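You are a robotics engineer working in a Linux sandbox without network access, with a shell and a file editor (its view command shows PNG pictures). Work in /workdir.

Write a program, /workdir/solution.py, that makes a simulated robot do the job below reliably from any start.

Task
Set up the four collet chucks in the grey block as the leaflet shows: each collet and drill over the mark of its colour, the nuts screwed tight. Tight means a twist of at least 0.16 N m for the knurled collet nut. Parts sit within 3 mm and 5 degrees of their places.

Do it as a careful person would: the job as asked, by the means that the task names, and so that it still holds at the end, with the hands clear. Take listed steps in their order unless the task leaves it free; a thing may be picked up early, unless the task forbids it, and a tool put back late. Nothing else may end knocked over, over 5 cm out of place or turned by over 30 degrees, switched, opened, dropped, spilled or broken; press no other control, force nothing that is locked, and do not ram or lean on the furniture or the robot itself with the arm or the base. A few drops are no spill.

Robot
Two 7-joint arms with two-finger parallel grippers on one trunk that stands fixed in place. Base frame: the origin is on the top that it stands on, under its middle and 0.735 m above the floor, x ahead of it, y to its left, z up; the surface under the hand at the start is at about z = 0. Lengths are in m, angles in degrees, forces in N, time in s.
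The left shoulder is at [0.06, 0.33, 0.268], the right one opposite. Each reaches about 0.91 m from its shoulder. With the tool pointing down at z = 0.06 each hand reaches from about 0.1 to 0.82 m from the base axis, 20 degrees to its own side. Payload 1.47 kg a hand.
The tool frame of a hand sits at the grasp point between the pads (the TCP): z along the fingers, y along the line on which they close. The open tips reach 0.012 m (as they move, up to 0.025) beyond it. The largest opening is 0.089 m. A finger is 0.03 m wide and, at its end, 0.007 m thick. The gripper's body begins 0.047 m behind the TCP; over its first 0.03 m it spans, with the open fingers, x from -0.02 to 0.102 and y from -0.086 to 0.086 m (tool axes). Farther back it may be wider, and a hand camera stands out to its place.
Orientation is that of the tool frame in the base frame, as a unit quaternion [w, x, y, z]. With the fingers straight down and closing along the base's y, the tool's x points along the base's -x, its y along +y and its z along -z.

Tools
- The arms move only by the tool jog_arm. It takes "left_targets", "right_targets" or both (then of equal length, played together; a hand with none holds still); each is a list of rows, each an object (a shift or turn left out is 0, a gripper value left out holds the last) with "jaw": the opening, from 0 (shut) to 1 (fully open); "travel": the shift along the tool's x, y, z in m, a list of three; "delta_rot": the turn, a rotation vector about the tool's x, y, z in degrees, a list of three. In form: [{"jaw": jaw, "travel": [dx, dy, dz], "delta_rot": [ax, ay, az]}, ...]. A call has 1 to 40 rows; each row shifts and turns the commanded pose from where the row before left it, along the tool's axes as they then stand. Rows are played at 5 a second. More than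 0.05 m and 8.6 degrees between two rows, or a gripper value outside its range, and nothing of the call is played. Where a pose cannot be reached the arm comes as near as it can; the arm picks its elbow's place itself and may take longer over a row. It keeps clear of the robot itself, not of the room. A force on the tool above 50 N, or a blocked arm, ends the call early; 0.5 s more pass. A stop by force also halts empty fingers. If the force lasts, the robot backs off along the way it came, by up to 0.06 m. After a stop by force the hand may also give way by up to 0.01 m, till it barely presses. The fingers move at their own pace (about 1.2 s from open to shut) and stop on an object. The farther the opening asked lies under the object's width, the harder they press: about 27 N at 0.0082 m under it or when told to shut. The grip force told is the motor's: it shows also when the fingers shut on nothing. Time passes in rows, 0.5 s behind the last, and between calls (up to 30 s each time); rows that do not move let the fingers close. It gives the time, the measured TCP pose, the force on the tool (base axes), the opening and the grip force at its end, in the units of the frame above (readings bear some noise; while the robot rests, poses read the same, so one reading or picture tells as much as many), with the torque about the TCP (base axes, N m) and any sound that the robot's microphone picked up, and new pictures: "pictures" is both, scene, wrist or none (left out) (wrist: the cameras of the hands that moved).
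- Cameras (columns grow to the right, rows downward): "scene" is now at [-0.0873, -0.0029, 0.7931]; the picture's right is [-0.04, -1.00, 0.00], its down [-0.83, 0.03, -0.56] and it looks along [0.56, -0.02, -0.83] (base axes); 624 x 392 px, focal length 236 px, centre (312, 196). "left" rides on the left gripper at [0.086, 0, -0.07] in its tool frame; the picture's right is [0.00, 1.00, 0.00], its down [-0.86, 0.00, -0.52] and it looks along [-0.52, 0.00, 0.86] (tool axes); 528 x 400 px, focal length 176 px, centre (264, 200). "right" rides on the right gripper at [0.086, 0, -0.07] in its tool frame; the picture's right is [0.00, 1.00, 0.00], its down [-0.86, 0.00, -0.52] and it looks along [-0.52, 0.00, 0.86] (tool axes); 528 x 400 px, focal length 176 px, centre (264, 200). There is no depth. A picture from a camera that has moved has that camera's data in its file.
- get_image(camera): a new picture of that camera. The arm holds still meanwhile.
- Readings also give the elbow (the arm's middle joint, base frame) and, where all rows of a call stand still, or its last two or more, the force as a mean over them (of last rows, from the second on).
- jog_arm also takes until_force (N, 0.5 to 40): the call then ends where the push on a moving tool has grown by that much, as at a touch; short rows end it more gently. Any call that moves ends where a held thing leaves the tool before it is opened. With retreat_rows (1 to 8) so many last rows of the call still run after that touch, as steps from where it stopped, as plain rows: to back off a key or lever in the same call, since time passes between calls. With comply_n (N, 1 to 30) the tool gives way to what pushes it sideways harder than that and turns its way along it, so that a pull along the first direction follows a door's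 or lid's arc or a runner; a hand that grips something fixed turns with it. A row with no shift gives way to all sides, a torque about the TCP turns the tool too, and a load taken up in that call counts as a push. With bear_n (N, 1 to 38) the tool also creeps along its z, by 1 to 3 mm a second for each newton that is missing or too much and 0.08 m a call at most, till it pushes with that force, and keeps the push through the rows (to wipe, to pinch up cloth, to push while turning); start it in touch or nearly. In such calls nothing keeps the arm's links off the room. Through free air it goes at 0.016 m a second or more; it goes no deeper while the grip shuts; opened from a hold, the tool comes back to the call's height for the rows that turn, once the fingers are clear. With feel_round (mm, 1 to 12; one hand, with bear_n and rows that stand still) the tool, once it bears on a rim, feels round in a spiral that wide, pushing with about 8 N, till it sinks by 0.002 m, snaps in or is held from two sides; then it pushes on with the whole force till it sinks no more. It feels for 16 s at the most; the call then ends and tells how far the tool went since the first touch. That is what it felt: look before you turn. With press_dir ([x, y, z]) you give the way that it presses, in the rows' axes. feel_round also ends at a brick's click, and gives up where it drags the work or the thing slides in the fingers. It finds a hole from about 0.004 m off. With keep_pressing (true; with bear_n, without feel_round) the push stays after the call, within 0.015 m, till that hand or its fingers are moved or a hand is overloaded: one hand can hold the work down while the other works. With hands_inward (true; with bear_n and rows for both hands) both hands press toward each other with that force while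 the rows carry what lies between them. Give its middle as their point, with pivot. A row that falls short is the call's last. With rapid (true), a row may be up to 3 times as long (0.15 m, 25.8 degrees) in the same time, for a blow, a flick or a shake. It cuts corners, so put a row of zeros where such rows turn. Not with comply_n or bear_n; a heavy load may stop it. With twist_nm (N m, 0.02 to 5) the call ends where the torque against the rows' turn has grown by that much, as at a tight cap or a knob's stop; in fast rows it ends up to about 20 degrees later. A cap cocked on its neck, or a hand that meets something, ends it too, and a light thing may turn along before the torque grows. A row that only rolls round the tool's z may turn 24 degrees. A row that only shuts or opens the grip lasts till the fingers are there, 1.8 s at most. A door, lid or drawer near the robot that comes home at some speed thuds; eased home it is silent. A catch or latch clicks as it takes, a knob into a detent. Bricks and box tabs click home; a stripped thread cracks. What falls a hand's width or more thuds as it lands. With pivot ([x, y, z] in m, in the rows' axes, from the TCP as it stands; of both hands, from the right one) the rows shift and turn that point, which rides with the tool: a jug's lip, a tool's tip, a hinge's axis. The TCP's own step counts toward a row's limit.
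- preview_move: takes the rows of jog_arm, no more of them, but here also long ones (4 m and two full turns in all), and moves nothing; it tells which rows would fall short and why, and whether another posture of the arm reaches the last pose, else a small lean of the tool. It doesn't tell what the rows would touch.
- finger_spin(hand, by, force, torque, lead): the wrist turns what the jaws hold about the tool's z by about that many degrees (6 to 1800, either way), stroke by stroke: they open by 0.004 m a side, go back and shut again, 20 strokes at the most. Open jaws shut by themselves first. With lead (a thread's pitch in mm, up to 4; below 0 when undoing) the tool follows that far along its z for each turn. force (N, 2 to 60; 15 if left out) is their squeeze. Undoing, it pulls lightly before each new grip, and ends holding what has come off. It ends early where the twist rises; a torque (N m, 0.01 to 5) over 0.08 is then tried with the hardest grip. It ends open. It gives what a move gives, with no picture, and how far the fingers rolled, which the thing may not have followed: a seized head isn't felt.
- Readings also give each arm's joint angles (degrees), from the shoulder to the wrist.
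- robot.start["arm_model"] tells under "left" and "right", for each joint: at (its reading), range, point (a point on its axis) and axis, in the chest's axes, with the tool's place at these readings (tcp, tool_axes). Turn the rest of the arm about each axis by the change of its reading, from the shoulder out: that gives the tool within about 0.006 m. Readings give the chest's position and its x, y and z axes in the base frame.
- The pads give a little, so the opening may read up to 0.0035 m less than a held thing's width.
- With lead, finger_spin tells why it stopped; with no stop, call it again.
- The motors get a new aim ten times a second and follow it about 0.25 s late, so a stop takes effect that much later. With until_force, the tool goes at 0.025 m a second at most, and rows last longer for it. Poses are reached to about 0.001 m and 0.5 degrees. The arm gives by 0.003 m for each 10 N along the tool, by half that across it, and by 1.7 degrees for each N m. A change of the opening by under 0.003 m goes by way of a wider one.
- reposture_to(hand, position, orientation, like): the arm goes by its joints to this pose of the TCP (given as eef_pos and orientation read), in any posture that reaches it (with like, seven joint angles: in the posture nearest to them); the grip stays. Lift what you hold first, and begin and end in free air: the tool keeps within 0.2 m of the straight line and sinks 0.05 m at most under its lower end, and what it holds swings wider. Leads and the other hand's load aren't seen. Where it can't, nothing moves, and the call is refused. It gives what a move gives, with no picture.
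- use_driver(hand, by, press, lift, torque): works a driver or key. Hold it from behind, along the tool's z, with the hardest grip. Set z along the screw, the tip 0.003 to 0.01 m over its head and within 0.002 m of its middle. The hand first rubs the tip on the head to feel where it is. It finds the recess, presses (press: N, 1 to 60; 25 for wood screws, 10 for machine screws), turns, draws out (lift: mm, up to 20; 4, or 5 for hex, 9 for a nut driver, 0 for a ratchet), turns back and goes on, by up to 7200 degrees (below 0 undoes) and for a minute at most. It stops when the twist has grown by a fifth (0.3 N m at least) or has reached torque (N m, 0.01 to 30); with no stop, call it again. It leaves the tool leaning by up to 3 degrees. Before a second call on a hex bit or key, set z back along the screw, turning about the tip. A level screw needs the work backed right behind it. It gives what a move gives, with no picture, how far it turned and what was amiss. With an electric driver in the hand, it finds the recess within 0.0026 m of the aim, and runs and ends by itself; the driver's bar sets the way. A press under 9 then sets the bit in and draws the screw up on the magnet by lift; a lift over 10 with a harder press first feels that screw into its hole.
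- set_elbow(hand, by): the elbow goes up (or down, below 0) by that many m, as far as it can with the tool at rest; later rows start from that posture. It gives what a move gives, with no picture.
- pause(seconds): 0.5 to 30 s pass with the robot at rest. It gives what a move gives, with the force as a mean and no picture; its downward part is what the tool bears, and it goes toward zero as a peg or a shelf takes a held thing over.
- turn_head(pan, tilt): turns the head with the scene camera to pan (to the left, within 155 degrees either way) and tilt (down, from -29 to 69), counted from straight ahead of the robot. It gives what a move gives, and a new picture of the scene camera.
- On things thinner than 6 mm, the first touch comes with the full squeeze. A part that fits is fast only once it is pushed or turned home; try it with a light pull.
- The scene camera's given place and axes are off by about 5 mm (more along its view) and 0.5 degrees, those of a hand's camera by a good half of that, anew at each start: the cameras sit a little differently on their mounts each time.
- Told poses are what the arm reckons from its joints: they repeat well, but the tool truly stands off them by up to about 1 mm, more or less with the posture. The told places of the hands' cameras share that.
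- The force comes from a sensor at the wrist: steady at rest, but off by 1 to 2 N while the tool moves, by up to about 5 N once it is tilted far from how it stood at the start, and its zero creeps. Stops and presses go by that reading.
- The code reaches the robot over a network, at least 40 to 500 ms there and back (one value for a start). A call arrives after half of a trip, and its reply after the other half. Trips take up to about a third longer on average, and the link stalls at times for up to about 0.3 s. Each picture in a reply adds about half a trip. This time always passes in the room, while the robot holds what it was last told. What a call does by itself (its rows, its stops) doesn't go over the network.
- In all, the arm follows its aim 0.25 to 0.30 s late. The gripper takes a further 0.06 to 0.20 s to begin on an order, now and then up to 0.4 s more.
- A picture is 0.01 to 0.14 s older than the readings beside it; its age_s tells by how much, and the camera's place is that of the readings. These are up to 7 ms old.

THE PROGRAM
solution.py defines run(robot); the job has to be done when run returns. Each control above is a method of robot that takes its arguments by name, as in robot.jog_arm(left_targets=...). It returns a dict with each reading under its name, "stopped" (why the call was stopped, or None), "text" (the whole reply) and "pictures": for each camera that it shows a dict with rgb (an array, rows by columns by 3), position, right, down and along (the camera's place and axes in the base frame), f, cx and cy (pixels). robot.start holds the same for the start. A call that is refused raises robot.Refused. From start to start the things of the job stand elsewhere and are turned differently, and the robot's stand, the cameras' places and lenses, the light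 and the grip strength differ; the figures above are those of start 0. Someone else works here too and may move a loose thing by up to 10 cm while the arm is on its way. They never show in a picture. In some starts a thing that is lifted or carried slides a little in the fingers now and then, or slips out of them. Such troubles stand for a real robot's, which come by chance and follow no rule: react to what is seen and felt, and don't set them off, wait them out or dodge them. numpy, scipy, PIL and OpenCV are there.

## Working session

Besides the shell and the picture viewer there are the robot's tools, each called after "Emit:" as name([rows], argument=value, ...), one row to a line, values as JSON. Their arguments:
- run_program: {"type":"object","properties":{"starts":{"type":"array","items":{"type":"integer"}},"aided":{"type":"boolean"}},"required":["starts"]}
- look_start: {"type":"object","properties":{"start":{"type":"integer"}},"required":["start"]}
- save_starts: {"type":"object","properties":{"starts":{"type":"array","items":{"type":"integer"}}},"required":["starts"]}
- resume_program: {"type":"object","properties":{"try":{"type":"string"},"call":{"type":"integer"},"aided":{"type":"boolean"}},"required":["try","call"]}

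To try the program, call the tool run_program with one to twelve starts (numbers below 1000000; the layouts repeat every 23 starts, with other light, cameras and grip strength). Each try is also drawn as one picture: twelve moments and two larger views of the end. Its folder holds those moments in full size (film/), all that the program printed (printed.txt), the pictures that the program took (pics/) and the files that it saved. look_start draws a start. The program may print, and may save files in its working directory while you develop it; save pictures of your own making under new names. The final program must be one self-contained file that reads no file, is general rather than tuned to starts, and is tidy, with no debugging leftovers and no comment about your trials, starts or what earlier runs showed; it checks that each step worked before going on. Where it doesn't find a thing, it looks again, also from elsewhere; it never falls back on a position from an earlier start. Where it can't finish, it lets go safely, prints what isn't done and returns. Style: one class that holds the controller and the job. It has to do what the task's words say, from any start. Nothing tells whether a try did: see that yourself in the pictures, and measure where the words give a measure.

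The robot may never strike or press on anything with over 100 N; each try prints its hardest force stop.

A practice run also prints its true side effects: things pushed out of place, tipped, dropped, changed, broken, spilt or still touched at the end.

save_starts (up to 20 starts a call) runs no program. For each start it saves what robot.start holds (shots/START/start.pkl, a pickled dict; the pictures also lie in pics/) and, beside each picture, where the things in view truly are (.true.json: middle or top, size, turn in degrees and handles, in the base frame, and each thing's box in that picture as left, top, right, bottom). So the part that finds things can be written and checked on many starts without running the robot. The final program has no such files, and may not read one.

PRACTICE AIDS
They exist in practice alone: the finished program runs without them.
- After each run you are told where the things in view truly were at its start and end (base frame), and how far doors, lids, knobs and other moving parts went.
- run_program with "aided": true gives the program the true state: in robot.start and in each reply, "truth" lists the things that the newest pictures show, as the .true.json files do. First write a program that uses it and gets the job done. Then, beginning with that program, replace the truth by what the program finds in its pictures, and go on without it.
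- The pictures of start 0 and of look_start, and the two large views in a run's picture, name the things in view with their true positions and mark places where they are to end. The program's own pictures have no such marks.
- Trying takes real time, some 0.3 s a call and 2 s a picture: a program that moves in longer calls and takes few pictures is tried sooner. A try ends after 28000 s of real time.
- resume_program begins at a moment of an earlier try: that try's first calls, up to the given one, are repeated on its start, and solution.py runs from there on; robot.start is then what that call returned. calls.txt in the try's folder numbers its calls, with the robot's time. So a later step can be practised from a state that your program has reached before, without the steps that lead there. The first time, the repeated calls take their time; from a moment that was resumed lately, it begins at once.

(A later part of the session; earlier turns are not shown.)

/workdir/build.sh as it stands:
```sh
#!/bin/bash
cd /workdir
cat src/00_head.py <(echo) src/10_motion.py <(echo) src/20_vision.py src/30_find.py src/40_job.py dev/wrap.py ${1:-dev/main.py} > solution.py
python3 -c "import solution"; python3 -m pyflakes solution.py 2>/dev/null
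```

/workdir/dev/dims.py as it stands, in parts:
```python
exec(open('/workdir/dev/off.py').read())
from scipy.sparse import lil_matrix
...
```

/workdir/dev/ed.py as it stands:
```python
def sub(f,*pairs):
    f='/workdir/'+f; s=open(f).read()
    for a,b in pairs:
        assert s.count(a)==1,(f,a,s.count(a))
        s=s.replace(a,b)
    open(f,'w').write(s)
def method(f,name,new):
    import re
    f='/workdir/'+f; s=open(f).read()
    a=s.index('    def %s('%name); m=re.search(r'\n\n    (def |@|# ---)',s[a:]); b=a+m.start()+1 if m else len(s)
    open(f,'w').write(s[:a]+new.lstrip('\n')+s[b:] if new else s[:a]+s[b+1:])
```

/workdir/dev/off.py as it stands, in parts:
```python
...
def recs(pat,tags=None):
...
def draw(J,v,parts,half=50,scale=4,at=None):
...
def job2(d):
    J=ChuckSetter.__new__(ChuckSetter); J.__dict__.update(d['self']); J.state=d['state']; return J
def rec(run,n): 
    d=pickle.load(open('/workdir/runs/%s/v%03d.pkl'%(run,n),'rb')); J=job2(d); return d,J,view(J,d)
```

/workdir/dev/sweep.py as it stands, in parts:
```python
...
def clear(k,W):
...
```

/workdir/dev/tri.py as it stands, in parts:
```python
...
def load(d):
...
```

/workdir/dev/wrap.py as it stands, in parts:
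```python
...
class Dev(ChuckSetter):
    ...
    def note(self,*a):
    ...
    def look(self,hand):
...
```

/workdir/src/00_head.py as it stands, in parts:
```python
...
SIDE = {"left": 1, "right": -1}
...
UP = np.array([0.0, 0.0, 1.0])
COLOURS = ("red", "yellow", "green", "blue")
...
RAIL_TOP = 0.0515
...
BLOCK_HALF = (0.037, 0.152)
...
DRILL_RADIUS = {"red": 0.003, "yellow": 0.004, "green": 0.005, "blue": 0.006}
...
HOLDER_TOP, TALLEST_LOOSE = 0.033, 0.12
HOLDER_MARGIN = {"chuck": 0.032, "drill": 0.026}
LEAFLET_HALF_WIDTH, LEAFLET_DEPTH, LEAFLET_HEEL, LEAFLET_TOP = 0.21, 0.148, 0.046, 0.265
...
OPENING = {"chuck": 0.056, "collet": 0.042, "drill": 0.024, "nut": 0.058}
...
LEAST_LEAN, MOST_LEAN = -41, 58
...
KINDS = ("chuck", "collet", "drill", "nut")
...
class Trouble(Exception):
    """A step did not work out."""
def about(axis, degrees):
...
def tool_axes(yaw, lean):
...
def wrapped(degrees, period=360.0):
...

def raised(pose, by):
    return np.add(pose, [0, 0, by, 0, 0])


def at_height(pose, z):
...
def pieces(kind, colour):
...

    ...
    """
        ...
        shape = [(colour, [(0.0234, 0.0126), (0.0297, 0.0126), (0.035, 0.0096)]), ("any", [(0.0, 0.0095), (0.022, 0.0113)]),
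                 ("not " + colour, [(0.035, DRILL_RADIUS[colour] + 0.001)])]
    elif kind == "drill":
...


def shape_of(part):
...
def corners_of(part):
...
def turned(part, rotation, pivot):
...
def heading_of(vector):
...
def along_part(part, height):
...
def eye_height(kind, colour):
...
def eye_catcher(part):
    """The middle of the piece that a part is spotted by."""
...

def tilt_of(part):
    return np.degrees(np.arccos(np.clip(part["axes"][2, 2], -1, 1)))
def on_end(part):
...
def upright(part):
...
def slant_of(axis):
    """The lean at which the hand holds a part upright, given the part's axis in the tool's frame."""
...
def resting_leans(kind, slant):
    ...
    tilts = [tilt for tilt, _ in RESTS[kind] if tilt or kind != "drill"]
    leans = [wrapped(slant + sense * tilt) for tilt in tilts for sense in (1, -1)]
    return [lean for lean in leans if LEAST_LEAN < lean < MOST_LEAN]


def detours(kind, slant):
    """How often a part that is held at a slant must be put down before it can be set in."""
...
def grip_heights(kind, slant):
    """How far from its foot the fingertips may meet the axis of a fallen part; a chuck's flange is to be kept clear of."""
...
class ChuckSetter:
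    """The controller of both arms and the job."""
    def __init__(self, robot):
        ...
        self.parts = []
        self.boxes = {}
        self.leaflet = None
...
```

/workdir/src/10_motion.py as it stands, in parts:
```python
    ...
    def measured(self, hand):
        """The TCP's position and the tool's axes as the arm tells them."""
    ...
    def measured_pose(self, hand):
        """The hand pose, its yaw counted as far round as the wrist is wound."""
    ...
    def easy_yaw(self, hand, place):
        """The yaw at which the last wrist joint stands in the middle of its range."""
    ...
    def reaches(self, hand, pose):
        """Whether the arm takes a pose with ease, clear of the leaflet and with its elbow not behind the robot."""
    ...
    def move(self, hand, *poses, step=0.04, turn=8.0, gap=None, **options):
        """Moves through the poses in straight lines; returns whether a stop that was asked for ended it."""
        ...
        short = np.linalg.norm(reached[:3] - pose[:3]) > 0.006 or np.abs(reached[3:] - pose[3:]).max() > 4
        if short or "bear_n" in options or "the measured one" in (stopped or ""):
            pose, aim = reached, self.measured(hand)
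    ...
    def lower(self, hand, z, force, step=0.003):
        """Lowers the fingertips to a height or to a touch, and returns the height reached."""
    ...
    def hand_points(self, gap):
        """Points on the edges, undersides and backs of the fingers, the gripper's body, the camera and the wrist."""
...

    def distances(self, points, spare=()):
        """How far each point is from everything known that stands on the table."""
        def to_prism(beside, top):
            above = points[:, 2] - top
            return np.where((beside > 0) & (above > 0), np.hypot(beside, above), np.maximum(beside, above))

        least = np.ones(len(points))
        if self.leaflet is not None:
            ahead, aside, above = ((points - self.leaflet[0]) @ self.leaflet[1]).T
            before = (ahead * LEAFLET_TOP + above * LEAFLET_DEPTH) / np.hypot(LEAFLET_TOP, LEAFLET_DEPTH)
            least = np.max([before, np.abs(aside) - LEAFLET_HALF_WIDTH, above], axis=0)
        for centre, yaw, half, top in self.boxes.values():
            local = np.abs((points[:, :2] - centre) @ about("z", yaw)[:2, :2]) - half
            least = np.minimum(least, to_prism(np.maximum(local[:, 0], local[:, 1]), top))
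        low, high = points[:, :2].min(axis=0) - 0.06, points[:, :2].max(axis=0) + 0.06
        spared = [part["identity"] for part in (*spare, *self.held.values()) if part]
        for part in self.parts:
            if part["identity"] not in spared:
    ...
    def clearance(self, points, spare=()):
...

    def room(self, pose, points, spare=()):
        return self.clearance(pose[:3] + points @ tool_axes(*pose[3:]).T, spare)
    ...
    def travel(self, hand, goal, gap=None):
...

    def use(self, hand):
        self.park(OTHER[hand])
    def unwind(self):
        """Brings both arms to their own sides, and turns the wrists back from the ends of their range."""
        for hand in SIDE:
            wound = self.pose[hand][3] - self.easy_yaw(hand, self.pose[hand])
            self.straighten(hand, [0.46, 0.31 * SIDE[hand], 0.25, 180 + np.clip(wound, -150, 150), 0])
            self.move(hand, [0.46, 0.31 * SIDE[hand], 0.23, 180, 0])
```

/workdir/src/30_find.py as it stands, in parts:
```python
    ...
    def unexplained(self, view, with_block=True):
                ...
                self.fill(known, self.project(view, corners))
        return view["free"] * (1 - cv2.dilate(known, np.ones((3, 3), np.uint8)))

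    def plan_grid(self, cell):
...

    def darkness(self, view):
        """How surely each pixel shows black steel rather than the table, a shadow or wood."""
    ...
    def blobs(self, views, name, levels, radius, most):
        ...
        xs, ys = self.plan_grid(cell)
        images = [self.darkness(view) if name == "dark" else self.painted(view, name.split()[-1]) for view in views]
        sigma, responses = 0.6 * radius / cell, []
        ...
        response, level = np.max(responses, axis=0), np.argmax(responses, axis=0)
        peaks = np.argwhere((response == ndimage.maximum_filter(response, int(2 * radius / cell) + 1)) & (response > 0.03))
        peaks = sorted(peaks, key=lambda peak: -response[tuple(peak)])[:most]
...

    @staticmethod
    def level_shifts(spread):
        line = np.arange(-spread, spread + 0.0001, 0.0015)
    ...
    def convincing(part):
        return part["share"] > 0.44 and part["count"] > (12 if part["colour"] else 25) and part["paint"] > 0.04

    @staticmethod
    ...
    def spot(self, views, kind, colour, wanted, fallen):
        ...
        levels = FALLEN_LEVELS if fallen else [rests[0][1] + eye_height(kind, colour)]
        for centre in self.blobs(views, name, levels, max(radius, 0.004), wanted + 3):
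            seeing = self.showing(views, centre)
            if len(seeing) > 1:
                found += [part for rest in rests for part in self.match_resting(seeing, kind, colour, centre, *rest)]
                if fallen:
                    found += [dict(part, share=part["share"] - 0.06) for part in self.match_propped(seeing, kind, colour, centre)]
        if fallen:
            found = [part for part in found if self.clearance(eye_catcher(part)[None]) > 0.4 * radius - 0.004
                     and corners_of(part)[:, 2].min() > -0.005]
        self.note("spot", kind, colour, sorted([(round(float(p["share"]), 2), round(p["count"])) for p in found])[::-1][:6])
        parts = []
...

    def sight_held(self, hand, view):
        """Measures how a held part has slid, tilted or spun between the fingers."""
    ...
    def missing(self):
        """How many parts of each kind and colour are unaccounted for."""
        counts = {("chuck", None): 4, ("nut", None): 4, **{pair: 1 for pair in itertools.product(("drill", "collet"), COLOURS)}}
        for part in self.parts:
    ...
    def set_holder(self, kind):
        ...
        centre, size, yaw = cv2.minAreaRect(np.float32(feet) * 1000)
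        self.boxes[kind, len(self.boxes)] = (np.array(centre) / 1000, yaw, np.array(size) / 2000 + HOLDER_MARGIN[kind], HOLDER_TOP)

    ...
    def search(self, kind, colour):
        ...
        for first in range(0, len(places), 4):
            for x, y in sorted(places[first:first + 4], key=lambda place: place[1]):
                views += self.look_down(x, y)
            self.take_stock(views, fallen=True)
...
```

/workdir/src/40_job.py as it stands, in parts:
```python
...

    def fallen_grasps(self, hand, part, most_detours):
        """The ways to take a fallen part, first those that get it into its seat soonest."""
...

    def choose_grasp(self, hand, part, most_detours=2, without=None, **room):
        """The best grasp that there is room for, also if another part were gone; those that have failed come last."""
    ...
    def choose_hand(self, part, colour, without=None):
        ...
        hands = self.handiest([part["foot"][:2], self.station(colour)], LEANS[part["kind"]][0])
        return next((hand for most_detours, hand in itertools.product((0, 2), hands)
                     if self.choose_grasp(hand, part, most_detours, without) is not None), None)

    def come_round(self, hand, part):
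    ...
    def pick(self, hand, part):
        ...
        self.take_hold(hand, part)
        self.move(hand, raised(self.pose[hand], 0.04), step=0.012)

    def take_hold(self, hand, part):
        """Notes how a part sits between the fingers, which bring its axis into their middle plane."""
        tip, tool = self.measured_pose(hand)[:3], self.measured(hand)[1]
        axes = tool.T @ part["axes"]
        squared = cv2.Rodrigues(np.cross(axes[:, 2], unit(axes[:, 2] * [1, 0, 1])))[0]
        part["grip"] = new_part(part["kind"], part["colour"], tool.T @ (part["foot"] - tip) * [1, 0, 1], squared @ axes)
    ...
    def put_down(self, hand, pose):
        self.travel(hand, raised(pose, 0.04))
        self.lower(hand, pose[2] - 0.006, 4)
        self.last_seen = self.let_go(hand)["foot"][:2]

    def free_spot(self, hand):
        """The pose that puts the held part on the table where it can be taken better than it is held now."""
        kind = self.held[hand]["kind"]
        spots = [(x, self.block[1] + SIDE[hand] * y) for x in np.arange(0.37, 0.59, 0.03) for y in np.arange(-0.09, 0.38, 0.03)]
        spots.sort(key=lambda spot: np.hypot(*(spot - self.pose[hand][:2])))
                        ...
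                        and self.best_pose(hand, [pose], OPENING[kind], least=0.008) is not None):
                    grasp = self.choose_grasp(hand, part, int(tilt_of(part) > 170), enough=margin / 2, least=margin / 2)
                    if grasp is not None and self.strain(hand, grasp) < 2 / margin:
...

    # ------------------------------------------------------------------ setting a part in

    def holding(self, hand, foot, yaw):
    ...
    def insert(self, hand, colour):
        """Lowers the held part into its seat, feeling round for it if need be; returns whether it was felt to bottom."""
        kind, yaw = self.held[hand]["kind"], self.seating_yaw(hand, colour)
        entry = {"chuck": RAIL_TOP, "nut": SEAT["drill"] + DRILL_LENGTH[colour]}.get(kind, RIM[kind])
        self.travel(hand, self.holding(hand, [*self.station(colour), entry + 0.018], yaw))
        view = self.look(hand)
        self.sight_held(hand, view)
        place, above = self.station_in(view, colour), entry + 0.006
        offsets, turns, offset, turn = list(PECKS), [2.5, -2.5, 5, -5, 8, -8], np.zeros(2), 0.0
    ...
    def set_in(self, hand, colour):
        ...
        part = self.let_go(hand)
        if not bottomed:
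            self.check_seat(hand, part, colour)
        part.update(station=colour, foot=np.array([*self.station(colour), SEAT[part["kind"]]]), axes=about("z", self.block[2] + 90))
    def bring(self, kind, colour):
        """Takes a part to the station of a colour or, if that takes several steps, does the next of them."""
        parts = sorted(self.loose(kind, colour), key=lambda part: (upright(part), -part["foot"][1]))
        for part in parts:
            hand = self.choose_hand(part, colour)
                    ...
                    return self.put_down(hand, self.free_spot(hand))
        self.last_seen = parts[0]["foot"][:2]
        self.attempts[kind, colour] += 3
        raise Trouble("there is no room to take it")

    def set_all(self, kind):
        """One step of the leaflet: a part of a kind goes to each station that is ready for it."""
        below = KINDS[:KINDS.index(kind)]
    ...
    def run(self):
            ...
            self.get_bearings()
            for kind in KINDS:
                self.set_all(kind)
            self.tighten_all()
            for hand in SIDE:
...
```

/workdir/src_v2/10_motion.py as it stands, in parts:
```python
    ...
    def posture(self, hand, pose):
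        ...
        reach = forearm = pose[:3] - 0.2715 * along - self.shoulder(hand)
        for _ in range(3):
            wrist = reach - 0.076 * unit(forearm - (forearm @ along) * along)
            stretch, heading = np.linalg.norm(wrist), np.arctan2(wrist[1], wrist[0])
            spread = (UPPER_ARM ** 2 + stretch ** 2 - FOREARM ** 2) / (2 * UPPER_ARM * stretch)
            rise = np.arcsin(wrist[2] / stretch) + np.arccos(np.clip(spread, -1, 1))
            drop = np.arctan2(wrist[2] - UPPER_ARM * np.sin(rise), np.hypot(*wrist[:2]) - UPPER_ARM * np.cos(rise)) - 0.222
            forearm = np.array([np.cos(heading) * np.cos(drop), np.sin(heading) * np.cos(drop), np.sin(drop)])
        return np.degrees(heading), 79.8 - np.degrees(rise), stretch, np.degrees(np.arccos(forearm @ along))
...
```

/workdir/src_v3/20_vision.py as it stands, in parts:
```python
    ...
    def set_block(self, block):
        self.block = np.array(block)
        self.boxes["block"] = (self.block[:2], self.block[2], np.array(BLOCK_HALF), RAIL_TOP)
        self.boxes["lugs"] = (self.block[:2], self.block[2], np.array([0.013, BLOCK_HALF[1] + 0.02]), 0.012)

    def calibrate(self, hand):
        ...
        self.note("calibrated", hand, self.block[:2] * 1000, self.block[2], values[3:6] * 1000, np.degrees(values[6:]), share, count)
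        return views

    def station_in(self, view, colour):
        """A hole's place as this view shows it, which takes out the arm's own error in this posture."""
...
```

View /tmp/m.png

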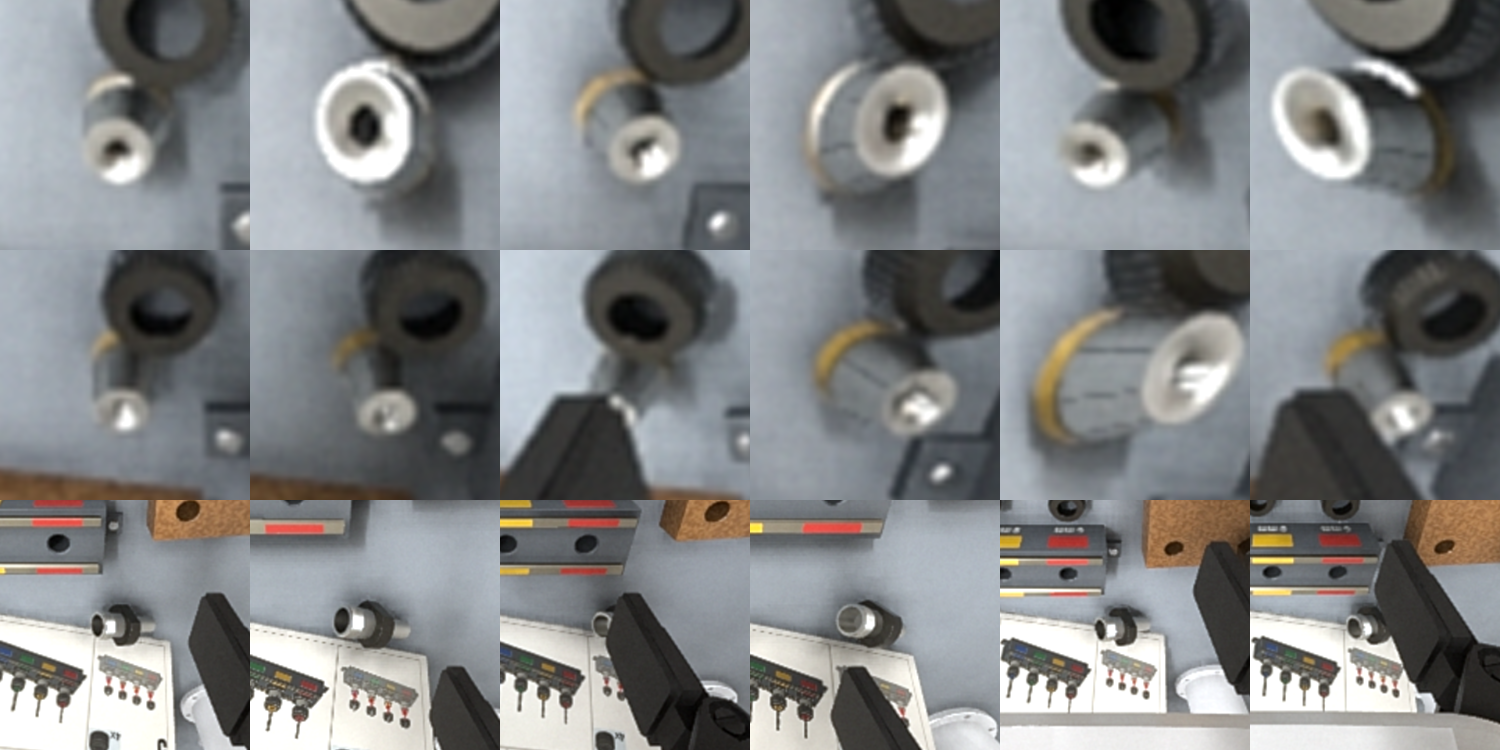

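```bash
cd /workdir && cp -r src src_v4 && cat > /tmp/e.py <<'E'
exec(open('dev/ed.py').read())
sub('src/00_head.py',
('''def tilt_of(part):''','''def prisms_of(part):
    """Upright prisms (centre, yaw, half sizes, radius of rounding, top) that enclose a part."""
    axis, prisms = part["axes"][:, 2], []
    level, steep = np.hypot(*axis[:2]), abs(axis[2])
    for profile in (profile for _, profile, _ in shape_of(part) if len(profile) > 1):
        (first, last), radius = profile[[0, -1], 0], profile[:, 1].max()
        half = (last - first) / int((last - first) * level / 0.02 + 1) / 2
        for height in np.arange(first + half, last, 2 * half):
            centre = along_part(part, height)
            prisms.append((centre[:2], heading_of(axis), (half * level, radius * (1 - steep)), radius * steep,
                           centre[2] + half * steep + radius * level))
    return prisms


def tilt_of(part):'''),
('''    leans = [wrapped(slant + sense * tilt) for tilt in tilts for sense in (1, -1)]
    return [lean for lean in leans if LEAST_LEAN < lean < MOST_LEAN]
''','''    leans = [(wrapped(slant + sense * tilt), 40 if tilt % 180 and kind != "nut" else 0) for tilt in tilts for sense in (1, -1)]
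    return [np.clip(lean, LEAST_LEAN, MOST_LEAN) for lean, fall in leans if LEAST_LEAN - fall < lean < MOST_LEAN + fall]
'''),
('''("not " + colour, [(0.035, DRILL_RADIUS[colour] + 0.001)])]''','''("not " + colour, [(0.035, DRILL_RADIUS[colour] + 0.001)]), ("any", [(0.0, 0.0094)])]'''),
)
method('src/10_motion.py','distances','''
    def distances(self, points, spare=()):
        """How far each point is from everything known that stands on the table."""
        least = np.ones(len(points))
        if self.leaflet is not None:
            ahead, aside, above = ((points - self.leaflet[0]) @ self.leaflet[1]).T
            before = (ahead * LEAFLET_TOP + above * LEAFLET_DEPTH) / np.hypot(LEAFLET_TOP, LEAFLET_DEPTH)
            least = np.max([before, np.abs(aside) - LEAFLET_HALF_WIDTH, above], axis=0)
        low, high = points[:, :2].min(axis=0) - 0.07, points[:, :2].max(axis=0) + 0.07
        spared = [part["identity"] for part in (*spare, *self.held.values()) if part]
        near = [prism for part in self.parts if part["identity"] not in spared for prism in prisms_of(part)
                if all(low < prism[0]) and all(prism[0] < high)]
        for centre, yaw, half, radius, top in [*self.fixtures.values(), *near]:
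            x, y = (np.abs((points[:, :2] - centre) @ about("z", yaw)[:2, :2]) - half).T
            least = np.minimum(least, past_corner(past_corner(x, y) - radius, points[:, 2] - top))
        return least
''')
s=open('src/10_motion.py').read(); a=s.index('    @staticmethod\n    def columns'); b=s.index('    def room('); open('src/10_motion.py','w').write(s[:a]+s[b:])
sub('src/10_motion.py',('short or "bear_n" in options or "the','short or "the'))
sub('src/00_head.py',('def raised(pose, by):','''def past_corner(first, second):
    """The distance from a square corner, given those from its two faces."""
    return np.where((first > 0) & (second > 0), np.sqrt(first ** 2 + second ** 2), np.maximum(first, second))


def raised(pose, by):'''),('self.boxes = {}','self.fixtures = {}'))
sub('src/20_vision.py',('''        self.boxes["block"] = (self.block[:2], self.block[2], np.array(BLOCK_HALF), RAIL_TOP)
        self.boxes["lugs"] = (self.block[:2], self.block[2], np.array([0.013, BLOCK_HALF[1] + 0.02]), 0.012)
''','''        self.fixtures["block"] = (self.block[:2], self.block[2], BLOCK_HALF, 0, RAIL_TOP)
        self.fixtures["lugs"] = (self.block[:2], self.block[2], (0.013, BLOCK_HALF[1] + 0.02), 0, 0.012)
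'''),('''                return view
''','''                return
'''),('''        return views

''','''
'''))
sub('src/30_find.py',('self.boxes[kind, len(self.boxes)] = (np.array(centre) / 1000, yaw, np.array(size) / 2000 + HOLDER_MARGIN[kind], HOLDER_TOP)','half = np.array(size) / 2000 + HOLDER_MARGIN[kind]\n        self.fixtures[kind, len(self.fixtures)] = (np.array(centre) / 1000, yaw, half, 0, HOLDER_TOP)'))
sub('dev/off.py',("J.__dict__.update(d['self']); J.state=d['state']; return J","J.__dict__.update(d['self']); J.state=d['state']\n    if 'boxes' in d['self']: J.fixtures={k:(*b[:3],0,b[3]) for k,b in J.boxes.items()}\n    return J"))
E
python3 /tmp/e.py; grep -n "boxes" src/*.py; cat > /tmp/c.py <<'E'
exec(open('dev/off.py').read())
import json
class R:
    def get_image(s,camera): return {'pictures':{'scene':s.p}}
for f in sorted(glob.glob('runs/023_start19/pics/*scene.png')):
    j=json.load(open(f[:-3]+'json')); j['rgb']=cv2.imread(f)[...,::-1]
    J=ChuckSetter.__new__(ChuckSetter); J.robot=R(); J.robot.p=j; J.leaflet=None; sc=[]; J.note=lambda *a: sc.append(a[1]); t=time.time(); J.find_leaflet(); L=J.leaflet
    print(f,sc,L[0]*1000,heading_of(L[1][:,0]))
E
python3 /tmp/c.py
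```

```text
src/10_motion.py:139:    def finger_boxes(gap):
src/10_motion.py:144:        boxes = [[(-0.015, pad, tip - 0.037), (0.015, pad + 0.007, tip)],
src/10_motion.py:149:            boxes.append([(-0.006, y - 0.009, -0.07), (0.006, y, tip - 0.038 - 0.029 * share)])
src/10_motion.py:150:        boxes = np.array(boxes)
src/10_motion.py:151:        return np.concatenate([boxes, boxes * [1, -1, 1]])
src/10_motion.py:159:        for low, high in [*self.finger_boxes(gap), *np.array(body)]:
src/20_vision.py:18:        for box in self.finger_boxes(self.gap(hand)):
runs/023_start19/pics/000_scene.png [np.float32(11.274928)] [163.  18. 265.] -7.1999999999999895
runs/023_start19/pics/007_scene.png [np.float32(11.43199)] [163.  18. 265.] -6.399999999999988
runs/023_start19/pics/093_scene.png [np.float32(11.347486)] [163.  18. 265.] -7.1999999999999895
runs/023_start19/pics/170_scene.png [np.float32(11.379604)] [133.  30. 265.] -13.599999999999994
```

```bash
cd /workdir && grep -n "prisms_of\|past_corner\|fixtures\|LEAFLET_HEEL" src/*.py | cut -c1-140; diff -q src src_v4; ./build.sh dev/m_drop.py
```

```text
src/00_head.py:49:LEAFLET_HALF_WIDTH, LEAFLET_DEPTH, LEAFLET_HEEL, LEAFLET_TOP = 0.21, 0.148, 0.046, 0.265
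src/00_head.py:98:def past_corner(first, second):
src/00_head.py:176:def prisms_of(part):
src/00_head.py:246:        self.fixtures = {}
src/10_motion.py:175:        near = [prism for part in self.parts if part["identity"] not in spared for prism in prisms_of(part)
src/10_motion.py:177:        for centre, yaw, half, radius, top in [*self.fixtures.values(), *near]:
src/10_motion.py:179:            least = np.minimum(least, past_corner(past_corner(x, y) - radius, points[:, 2] - top))
src/20_vision.py:216:        self.fixtures["block"] = (self.block[:2], self.block[2], BLOCK_HALF, 0, RAIL_TOP)
src/20_vision.py:217:        self.fixtures["lugs"] = (self.block[:2], self.block[2], (0.013, BLOCK_HALF[1] + 0.02), 0, 0.012)
src/30_find.py:21:            flank = np.linspace([0.01 - LEAFLET_HEEL, 0, 0], [0.07, 0, 0], 8) + [0, LEAFLET_HALF_WIDTH - 0.005, -LEAFLET_T
src/30_find.py:23:            rims.append(steps(yaw, edge[::2] - [LEAFLET_HEEL - 0.006, 0, LEAFLET_TOP], [-0.012, 0, 0]))
src/30_find.py:294:        self.fixtures[kind, len(self.fixtures)] = (np.array(centre) / 1000, yaw, half, 0, HOLDER_TOP)
Files src/00_head.py and src_v4/00_head.py differ
Files src/10_motion.py and src_v4/10_motion.py differ
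Files src/20_vision.py and src_v4/20_vision.py differ
Files src/30_find.py and src_v4/30_find.py differ
```

```bash
cd /workdir && cat > /tmp/e.py <<'E'
exec(open('dev/ed.py').read())
F='src/30_find.py'
method(F,'darkness','''
    def showing_shade(self, view, name):
        """How surely each pixel shows a marking colour, bright steel or dark steel, rather than the table, a shadow or wood."""
        if name not in ("bright", "dark"):
            return self.painted(view, name.split()[-1])
        grey, grid = view["rgb"].max(axis=2), self.plan_grid(0.01)
        table = self.plan_view(view, grey, *grid, 0.0)[self.plan_view(view, self.unexplained(view), *grid, 0.0) > 0.99]
        level = np.median(table) if table.size else np.median(grey)
        shade = 0.62 - grey / level if name == "dark" else grey / level - 1.1
        return np.clip(shade / 0.17, 0, 1) * np.clip((0.3 - np.ptp(view["rgb"], axis=2) / level) / 0.12, 0, 1)
''')
sub(F,('''[self.darkness(view) if name == "dark" else self.painted(view, name.split()[-1]) for view in views]''','[self.showing_shade(view, name) for view in views]'),
('ndimage.maximum_filter(response, int(2 * radius / cell) + 1)) & (response > 0.03))','ndimage.maximum_filter(response, 29)) & (response > 0.03))'),
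('itertools.product(("drill", "collet"), COLOURS)','itertools.product(("collet", "drill"), COLOURS)'),
('''        return part["share"] > 0.44 and part["count"] > (12 if part["colour"] else 25) and part["paint"] > 0.04
''','''        """Whether a fit shows a part; a collet on its head hides its colour and has to fit all the better."""
        coloured = part["paint"] > 0.04 or (tilt_of(part) > 170 and part["share"] > 0.6)
        return coloured and part["share"] > 0.44 and part["count"] > (12 if part["colour"] else 25)
'''),
('''        for centre in self.blobs(views, name, levels, max(radius, 0.004), wanted + 3):
            seeing = self.showing(views, centre)
            if len(seeing) > 1:
                found += [part for rest in rests for part in self.match_resting(seeing, kind, colour, centre, *rest)]
                if fallen:
                    found += [dict(part, share=part["share"] - 0.06) for part in self.match_propped(seeing, kind, colour, centre)]
        if fallen:
            found = [part for part in found if self.clearance(eye_catcher(part)[None]) > 0.4 * radius - 0.004
                     and corners_of(part)[:, 2].min() > -0.005]
''','''        centres = self.blobs(views, name, levels, max(radius, 0.004), wanted + 3)
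        if fallen and kind == "collet":
            centres += self.blobs(views, "bright", [rests[-1][1]], 0.0095, 2)
        for centre in centres:
            seeing = self.showing(views, centre)
            if len(seeing) > 1:
                matches = [part for rest in rests for part in self.match_resting(seeing, kind, colour, centre, *rest)]
                if fallen:
                    matches += [dict(part, share=part["share"] - 0.06) for part in self.match_propped(seeing, kind, colour, centre)]
                found += [part for part in matches if not fallen or self.plausible(seeing, part)]
'''),
('''    @staticmethod
    def attitudes(''','''    def plausible(self, views, part):
        """Whether a fallen part would lie outside the table and the known things, and is not just a mark on a rail."""
        middle, radius = eye_catcher(part)[None], shape_of(part)[0][1][:, 1].max()
        return (self.clearance(middle) > 0.4 * radius - 0.004 and corners_of(part)[:, 2].min() > -0.005
                and any(self.sample(self.unexplained(view, False), self.project(view, middle))[0] > 0.5 for view in views))

    @staticmethod
    def attitudes('''),
('''            for x, y in sorted(places[first:first + 4], key=lambda place: place[1]):
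''','''            if first == 4:
                self.park_both()
                self.find_leaflet()
            for x, y in sorted(places[first:first + 4], key=lambda place: place[1]):
'''))
method(F,'sight_held','''
    def shifted_hold(self, hand, slide, tilt, sway=0.0, spin=0.0, aside=0.0):
        """The held part, had it slid along its axis, tilted between the fingers, swayed toward one of them or spun."""
        part, tool = self.carried(hand), self.measured(hand)[1]
        pivot = along_part(part, (self.measured_pose(hand)[:3] - part["foot"]) @ part["axes"][:, 2] + 0.01)
        part = turned(part, cv2.Rodrigues(tool @ np.radians([sway, tilt, 0]))[0], pivot)
        return dict(part, foot=along_part(part, slide) + aside * tool[:, 1], axes=part["axes"] @ about("z", spin))

    def match_hold(self, hand, view, slides, tilts, sways):
        """The change in the hold that explains a view best, and the share of the part's outline that it explains."""
        def model(values):
            shifted = self.shifted_hold(hand, *(start + values))
            return shifted["foot"], shifted["axes"], None

        part, rated = self.held[hand], []
        for tilt, sway in itertools.product(tilts, sways):
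            guess = self.shifted_hold(hand, 0, tilt, sway)
            scores = self.likeness([view], guess, np.outer(slides, guess["axes"][:, 2]), ends_only=len(sways) == 1)
            scores -= 0.1 * np.tanh(abs(tilt) / 8) + 0.1 * np.tanh(np.abs(slides) / 0.01)
            rated.append((scores.max(), slides[scores.argmax()], tilt, sway, 0, 0))
        start = np.array(max(rated)[1:])
        slack = [0.001, 0.5 if part["kind"] == "drill" else 4, 0.1 * len(sways), 3 if part["kind"] == "chuck" else 0.01, 0.0003]
        values, share, _ = self.fit([view], shape_of(part), model, slack, (3, 2, 2), spare=[part])
        return start + values, share

    def sight_held(self, hand, view):
        """Measures how a held part has moved between the fingers; returns whether it has tilted much."""
        if not self.still_holds(hand):
            raise Trouble("it slipped out of the fingers")
        part = self.held[hand]
        change, share = self.match_hold(hand, view, np.arange(-0.02, 0.0101, 0.0005), range(-24, 25), [0])
        if share < 0.66:
            sways = range(-21, 22, 3) if part["kind"] == "drill" else (-1, 0, 1)
            wider = self.match_hold(hand, view, np.arange(-0.055, 0.0101, 0.001), range(-60, 61, 3), sways)
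            self.note("wider", wider[0] * [1000, 1, 1, 1, 1000], wider[1])
            if wider[1] > max(share + 0.12, 0.55):
                change, share = wider
        slide, tilt, sway, spin, _ = change * (share > 0.44)
        self.note("held", part["kind"], slide * 1000, tilt, spin, share)
        slipped = abs(slide) > 0.0015 or abs(tilt) > 2
        part.update(self.shifted_hold(hand, slide * slipped, tilt * slipped, spin=spin))
        self.take_hold(hand, part)
        if max(abs(tilt), abs(sway)) > 5:
            part["stood at"] = None
        if abs(sway) > 5:
            raise Trouble("it hangs askew from the fingertips")
        return abs(tilt) > 5
''')
sub('src/10_motion.py',('''    def use(self, hand):''','''    def park_both(self):
        for hand in SIDE:
            self.park(hand)

    def use(self, hand):'''))
F='src/40_job.py'
method(F,'fallen_grasps','''
    def fallen_grasps(self, hand, part, detour_count):
        """The ways to take a fallen part that need a given number of detours, best first."""
        kind, axis, poses = part["kind"], part["axes"][:, 2], []
        yaws = range(0, 360, 15) if on_end(part) else [heading_of(axis), heading_of(-axis)]
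        for yaw, lean in itertools.product(yaws, range(-39, MOST_LEAN, 3)):
            slant = slant_of(axis @ tool_axes(yaw, lean))
            if max(detours(kind, slant + error) for error in (-2, 2)) == detour_count:
                poses += [self.grasp_at(hand, part, height, yaw, lean) for height in grip_heights(kind, slant)]
        return sorted(poses, key=lambda pose: abs(pose[4]) + 0.1 * abs(pose[3] - 180) + self.strain(hand, pose))
''')
method(F,'choose_grasp','''
    def choose_grasp(self, hand, part, detour_counts=(0, 1, 2), without=None, **room):
        """The most direct grasp that has not failed and that there is room for, also if another part were gone."""
        for count in [0] if upright(part) else detour_counts:
            poses = self.standing_grasps(hand, part) if upright(part) else self.fallen_grasps(hand, part, count)
            poses = [pose for pose in poses if self.may_work_at(hand, pose)
                     and all(np.abs(wrapped(pose[3:] - failed[3:], 180)).max() > 24 for failed in part["failed grasps"])]
            pose = self.best_pose(hand, poses, OPENING[part["kind"]], spare=[part, without], **room)
            if pose is not None:
                return pose
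        return None
''')
sub(F,('''        return next((hand for most_detours, hand in itertools.product((0, 2), hands)
                     if self.choose_grasp(hand, part, most_detours, without) is not None), None)
''','''        return next((hand for count, hand in itertools.product(range(1 if upright(part) else 3), hands)
                     if self.choose_grasp(hand, part, [count], without) is not None), None)
'''),
('''        self.move(hand, raised(self.pose[hand], 0.04), step=0.012)
''','''        self.move(hand, raised(self.pose[hand], 0.04), step=0.012)
        if part["kind"] == "chuck" and not upright(part):
            # A chuck is heavy enough to droop between the fingers.
            lifted = raised(self.pose[hand], 0.05)
            self.move(hand, lifted, np.append(lifted[:4], min(lifted[4], 0)), step=0.012)
            self.sight_held(hand, self.look(hand))
'''),
('''        self.lower(hand, pose[2] - 0.006, 4)
''','''        self.lower(hand, min(pose[2] - 0.006, 0.015), 4)
'''),
('''self.choose_grasp(hand, part, int(tilt_of(part) > 170), enough''','''self.choose_grasp(hand, part, [int(tilt_of(part) > 170)], enough'''),
('''        self.travel(hand, self.holding(hand, [*self.station(colour), entry + 0.018], yaw))
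        view = self.look(hand)
        self.sight_held(hand, view)
''','''        for _ in range(3):
            yaw = self.seating_yaw(hand, colour)
            self.travel(hand, self.holding(hand, [*self.station(colour), entry + 0.018], yaw))
            view = self.look(hand)
            if not self.sight_held(hand, view):
                break
'''),('''        kind, yaw = self.held[hand]["kind"], self.seating_yaw(hand, colour)
''','''        kind = self.held[hand]["kind"]
'''),
('''        if not bottomed:
''','''        if not bottomed or part["stood at"] is None:
'''),
('''            for hand in SIDE:
                self.park(hand)
        except''','''            self.park_both()
        except'''),
('''            for kind in KINDS:
                self.set_all(kind)
''','''            for _ in range(2):
                self.attempts.clear()
                for kind in KINDS:
                    self.set_all(kind)
'''),
('''    # ------------------------------------------------------------------ setting a part in
''','''    def drag(self, part):
        """Rolls or slides a hemmed-in part toward the open, with shut fingertips resting on it; returns whether it could."""
        crest, points, corners = eye_catcher(part)[:2], self.hand_points(0), corners_of(part)
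        top = prisms_of(part)[0][-1]
        ways = [about("z", heading)[:, 0] for heading in range(0, 360, 15)]
        rated = [([self.clearance(corners + far * way, [part]) for far in (0, 0.008, 0.016)], way) for way in ways]
        for rooms, way in sorted(rated, key=lambda pair: -pair[0][-1]):
            if min(rooms) < rooms[0] - 0.002:
                continue
            for ahead, hand, turn in itertools.product((-0.01, 0, 0.01), self.handiest([crest], 0), (0, 180)):
                easy = self.easy_yaw(hand, crest)
                start, end = (np.array([*(crest + far * way[:2]), top, easy + wrapped(heading_of(way) + turn - easy), 0])
                              for far in (ahead, 0.028 - ahead))
                if all(self.may_work_at(hand, pose) and self.reaches(hand, pose) and self.room(pose, points, [part]) > 0.001
                       for pose in (start, end)):
                    self.use(hand)
                    self.travel(hand, raised(start, 0.02), gap=0.001)
                    self.lower(hand, top - 0.004, 2, step=0.0015)
                    self.move(hand, at_height(end, self.pose[hand][2]), step=0.003, until_force=12)
                    self.move(hand, raised(self.pose[hand], 0.04), step=0.012)
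                    self.forget(part)
                    return True
        return False

    # ------------------------------------------------------------------ setting a part in
'''),
('''        parts = sorted(self.loose(kind, colour), key=lambda part: (upright(part), -part["foot"][1]))
''','''        def can_wait(part):
            return upright(part) and all(np.hypot(*(part["foot"][:2] - self.station(mark))) > 0.04 for mark in COLOURS)

        parts = sorted(self.loose(kind, colour), key=lambda part: (can_wait(part), -part["foot"][1]))
'''),
('''        self.last_seen = parts[0]["foot"][:2]
        self.attempts[kind, colour] += 3
        raise Trouble("there is no room to take it")
''','''        self.last_seen = parts[0]["foot"][:2]
        parts[0]["failed grasps"].clear()
        if upright(parts[0]) or not self.drag(parts[0]):
            self.attempts[kind, colour] += 3
            raise Trouble("there is no room to take it")
'''))
E
python3 /tmp/e.py; ./build.sh; cat > /tmp/c.py <<'E'
exec(open('dev/off.py').read())
ims=[]
for run,calls in (('023_start17',(102,105,164)),('023_start9',(158,353,356,360)),('023_start22',(395,))):
    for d in recs(run):
        if d['call'] in calls:
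            J=job2(d); v=view(J,d); J.note=print; t=time.time()
            try: J.sight_held(d['hand'],v)
            except Trouble as e: print(e)
            p=J.carried(d['hand']); print(run,d['call'],round(time.time()-t,1),'tilt',tilt_of(p),along_part(p,0.043 if p['kind']=='chuck' else 0.051)*1000,[(t['centre'],t['tilt'],t['yaw']) for t in d['truth'] if t['centre'][2]>0.06 and ('chuck' in t['name'] or 'ten millimetre drill' in t['name'])])
R=[d for d in recs('023_start15',['look_down']) if 164<d['call']<=176]
J=job2(R[3]); V=[view(J,d) for d in R]; J.note=lambda *a: a[0]=='locate' or print(*a); J.leaflet=(np.array([.127,.054,.265]),about('z',-1.6)); J.take_stock(V,True); print(J.missing(),[(p['kind'],p['foot'],tilt_of(p)) for p in J.parts if not upright(p)])
R=[d for d in recs('023_start19',['look_down']) if 146<d['call']<=169]
J=job2(R[3]); V=[view(J,d) for d in R]; J.note=lambda *a: a[0]=='locate' or print(*a); J.leaflet=(np.array([.133,.030,.265]),about('z',-13.6)); J.take_stock(V,True); print(J.missing(),[(p['kind'],p['foot'],tilt_of(p),J.choose_hand(p,'red')) for p in J.parts if not upright(p)])
E
python3 /tmp/c.py
```

```text
wider [ -4.61 -36.95  -0.93   0.35  -0.03] 0.6055555555555555
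held chuck -4.613103088129223 -36.94568929062298 0.35036375373451056 0.6055555555555555
023_start17 102 0.6 tilt 36.7892272566451 [387.7  161.65 116.59] [([0.391, 0.16, 0.119], 39, 106.0)]
wider [ -6.78 -61.02  -0.98  -0.27  -0.07] 0.5343511450381679
held chuck -0.0 -0.0 -0.0 0.20930232558139536
023_start17 105 0.7 tilt 0.19703156965161173 [411.52 152.95  55.31] [([0.387, 0.162, 0.069], 57, 97.0)]
wider [ -4.93 -30.45  -0.86   2.07   0.24] 0.6358695652173914
held chuck -4.931010708315868 -30.454621293085896 2.072997876536907 0.6358695652173914
023_start17 164 0.7 tilt 30.24433318231811 [394.9  166.9  112.88] [([0.398, 0.164, 0.116], 34, -91.0)]
held chuck -0.3798423911048534 -25.06121854302363 1.1963785059106606 0.7445652173913043
023_start9 158 0.2 tilt 25.01988045308728 [403.05  65.99 115.23] [([0.403, 0.065, 0.116], 26, 98.0)]
wider [ -4.78 -29.55   0.14  -0.1    0.03] 0.6054054054054054
held chuck -4.777590576722989 -29.54867161935344 -0.10426370454533776 0.6054054054054054
023_start9 353 0.7 tilt 29.287144198624496 [404.34  71.34 112.46] [([0.406, 0.067, 0.116], 33, -92.0)]
wider [ -5.22 -34.9   -0.85   0.97  -0.08] 0.6211180124223602
held chuck -5.224824920762186 -34.89613113920899 0.9658995451562739 0.6211180124223602
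023_start9 356 0.8 tilt 35.19339624130815 [404.44  73.82  81.22] [([0.406, 0.069, 0.085], 38, -93.0)]
wider [ -3.03 -25.35  -0.97  -0.54  -0.03] 0.3706896551724138
held chuck -0.0 -0.0 -0.0 0.4188034188034188
023_start9 360 0.8 tilt 0.24641859901979135 [409.72  52.63  54.16] [([0.403, 0.076, 0.069], 60, -102.0)]
wider [-33.71  -0.15  11.59   0.     0.04] 0.5922330097087378
held drill -33.70894687261331 -0.1489781114913305 2.661726831655219e-07 0.5922330097087378
it hangs askew from the fingertips
023_start22 395 1.2 tilt 0.34400800576711066 [409.54  76.93 141.31] [([0.406, 0.087, 0.137], 13, 135.0)]
blobs yellow []
spot collet yellow []
blobs band of red [0.18]
spot drill red [(0.61, 31)]
blobs band of green [0.29]
spot drill green [(0.62, 39)]
blobs yellow []
blobs bright [0.17, 0.16]
spot collet yellow [(0.11, 13), (0.1, 8), (0.06, 4)]
{('collet', 'yellow'): 1} []
blobs dark [0.26, 0.21, 0.11, 0.09]
spot chuck None [(0.34, 47), (0.32, 46), (0.3, 42), (0.27, 40), (0.23, 37), (0.22, 34)]
blobs dark [0.31, 0.28, 0.2, 0.13]
spot chuck None [(0.78, 100), (0.72, 94), (0.48, 50), (0.4, 42), (0.38, 40), (0.38, 40)]
{} [('chuck', array([ 0.26, -0.19,  0.01]), np.float64(68.09408041373572), 'left')]
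```

```bash
cd /workdir && cat > /tmp/e.py <<'E'
exec(open('dev/ed.py').read())
sub('src/30_find.py',('''centres += self.blobs(views, "bright", [rests[-1][1]], 0.0095, 2)''','''centres += [foot - eye_height(kind, colour) * UP for foot in self.blobs(views, "bright", [rests[-1][1]], 0.0095, 3)]'''))
E
python3 /tmp/e.py; cat > /tmp/c.py <<'E'
exec(open('dev/off.py').read())
ims=[]
for run,calls in (('023_start17',(102,164)),('023_start9',(158,353,356))):
    for d in recs(run):
        if d['call'] in calls:
            J=job2(d); v=view(J,d); J.note=print; t=time.time()
            J.sight_held(d['hand'],v); J.sight_held(d['hand'],v)
            p=J.carried(d['hand']); print(run,d['call'],round(time.time()-t,1),'tilt',tilt_of(p),along_part(p,0.043 if p['kind']=='chuck' else 0.051)*1000,[(t['centre'],t['tilt'],t['yaw']) for t in d['truth'] if t['centre'][2]>0.06 and ('chuck' in t['name'] or 'ten millimetre drill' in t['name'])])
            ims.append(draw(J,v,[p],half=60,scale=4))
R=[d for d in recs('023_start15',['look_down']) if 164<d['call']<=176]
J=job2(R[3]); V=[view(J,d) for d in R]; J.note=lambda *a: a[0]=='locate' or print(*a); J.leaflet=(np.array([.127,.054,.265]),about('z',-1.6)); print(J.blobs(V,'bright',[.035],.0095,6)); J.take_stock(V,True); print(J.missing(),[(p['kind'],p['foot'],tilt_of(p)) for p in J.parts if not upright(p)])
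grid(ims,3)
E
python3 /tmp/c.py
```

```text
wider [ -4.61 -36.95  -0.93   0.35  -0.03] 0.6055555555555555
held chuck -4.613103088129223 -36.94568929062298 0.35036375373451056 0.6055555555555555
wider [ 0.01  0.45 -0.05  0.97 -0.02] 0.6263736263736264
held chuck 0.00864956814716067 0.49639444061613736 1.0005409765218376 0.6298342541436464
023_start17 102 1.5 tilt 36.78922725664513 [387.7  161.65 116.59] [([0.391, 0.16, 0.119], 39, 106.0)]
wider [ -4.93 -30.45  -0.86   2.07   0.24] 0.6358695652173914
held chuck -4.931010708315868 -30.454621293085896 2.072997876536907 0.6358695652173914
wider [-0.02 -0.14 -0.9   1.47  0.24] 0.6684782608695652
held chuck -0.0021874499470811784 0.054743916145647775 0.40633815595490336 0.6413043478260869
023_start17 164 1.5 tilt 30.244333182318133 [394.9  166.9  112.88] [([0.398, 0.164, 0.116], 34, -91.0)]
held chuck -0.3798423911048534 -25.06121854302363 1.1963785059106606 0.7445652173913043
held chuck 0.018913779432031184 -0.12138620526752564 0.5778319369691907 0.7473118279569892
023_start9 158 0.5 tilt 25.01988045308726 [403.05  65.99 115.23] [([0.403, 0.065, 0.116], 26, 98.0)]
wider [ -4.78 -29.55   0.14  -0.1    0.03] 0.6054054054054054
held chuck -4.777590576722989 -29.54867161935344 -0.10426370454533776 0.6054054054054054
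wider [ 0.01  0.01  0.16 -0.22  0.03] 0.6108108108108108
held chuck 0.016668591985294398 -0.04286142532093537 -0.1365379224305583 0.6021505376344086
023_start9 353 1.8 tilt 29.28714419862451 [404.34  71.34 112.46] [([0.406, 0.067, 0.116], 33, -92.0)]
wider [ -5.22 -34.9   -0.85   0.97  -0.08] 0.6211180124223602
held chuck -5.224824920762186 -34.89613113920899 0.9658995451562739 0.6211180124223602
held chuck -0.021600134725036774 0.20711450245360835 1.2852800594311915 0.6604938271604939
023_start9 356 1.2 tilt 35.19339624130809 [404.44  73.82  81.22] [([0.406, 0.069, 0.085], 38, -93.0)]
blobs bright [0.17, 0.17, 0.17, 0.16, 0.15, 0.13]
[array([0.59, 0.28, 0.04]), array([0.59, 0.21, 0.04]), array([0.14, 0.29, 0.04]), array([0.59, 0.24, 0.04]), array([0.44, 0.14, 0.04]), array([0.6 , 0.14, 0.04])]
blobs yellow []
spot collet yellow []
blobs band of red [0.18]
spot drill red [(0.61, 31)]
blobs band of green [0.29]
spot drill green [(0.62, 39)]
blobs yellow []
blobs bright [0.17, 0.16, 0.16]
spot collet yellow [(0.15, 12), (0.13, 8), (0.12, 10), (0.11, 13), (0.08, 6), (0.07, 8)]
{('collet', 'yellow'): 1} []
```

View /tmp/m.png

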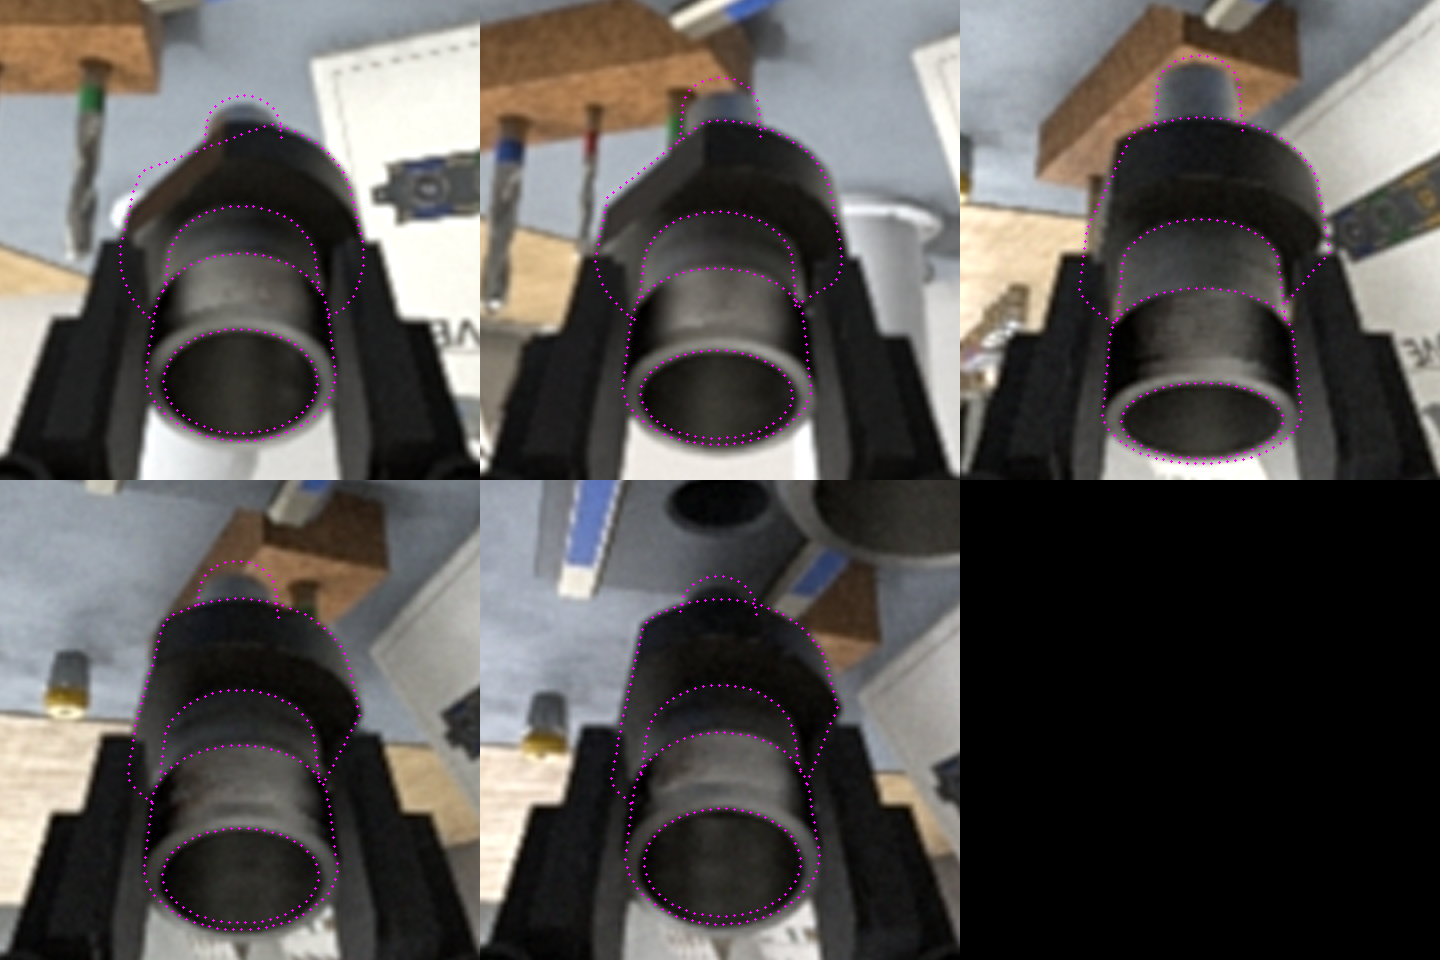

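```bash
cd /workdir && cat > /tmp/e.py <<'E'
exec(open('dev/ed.py').read())
sub('src/30_find.py',('''grey / level - 1.1
''','''grey / (cv2.medianBlur(np.uint8(grey / 2), 41) * 2.0 + 1) - 1.1
'''),
('spin=0.0, aside=0.0):','spin=0.0, ahead=0.0, aside=0.0):'),
('+ aside * tool[:, 1], axes','+ tool @ [ahead, aside, 0], axes'),
('tilt, sway, 0, 0))','tilt, sway, 0, 0, 0))'),
('''        slack = [0.001, 0.5 if part["kind"] == "drill" else 4, 0.1 * len(sways), 3 if part["kind"] == "chuck" else 0.01, 0.0003]
        values, share, _ = self.fit([view], shape_of(part), model, slack, (3, 2, 2), spare=[part])
''','''        play = 0.0002 * abs(start[1]) + 1e-6
        slack = [0.001 + play, 0.5 if part["kind"] == "drill" else 4, 0.1 * len(sways), 3 if part["kind"] == "chuck" else 0.01,
                 play, 0.0003]
        values, share, _ = self.fit([view], shape_of(part), model, slack, (5, 3, 3, 2, 2) if play > 0.002 else (3, 2, 2), spare=[part])
'''),
('slide, tilt, sway, spin, _ = change','slide, tilt, sway, spin, ahead, _ = change'),
('tilt * slipped, spin=spin))','tilt * slipped, 0, spin, ahead * slipped))'))
E
python3 /tmp/e.py; python3 /tmp/c.py
```

```text
Traceback (most recent call last):
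  File "/tmp/c.py", line 7, in <module>
    J.sight_held(d['hand'],v); J.sight_held(d['hand'],v)
    ~~~~~~~~~~~~^^^^^^^^^^^^^
  File "<string>", line 1029, in sight_held
ValueError: operands could not be broadcast together with shapes (6,) (5,) 
```

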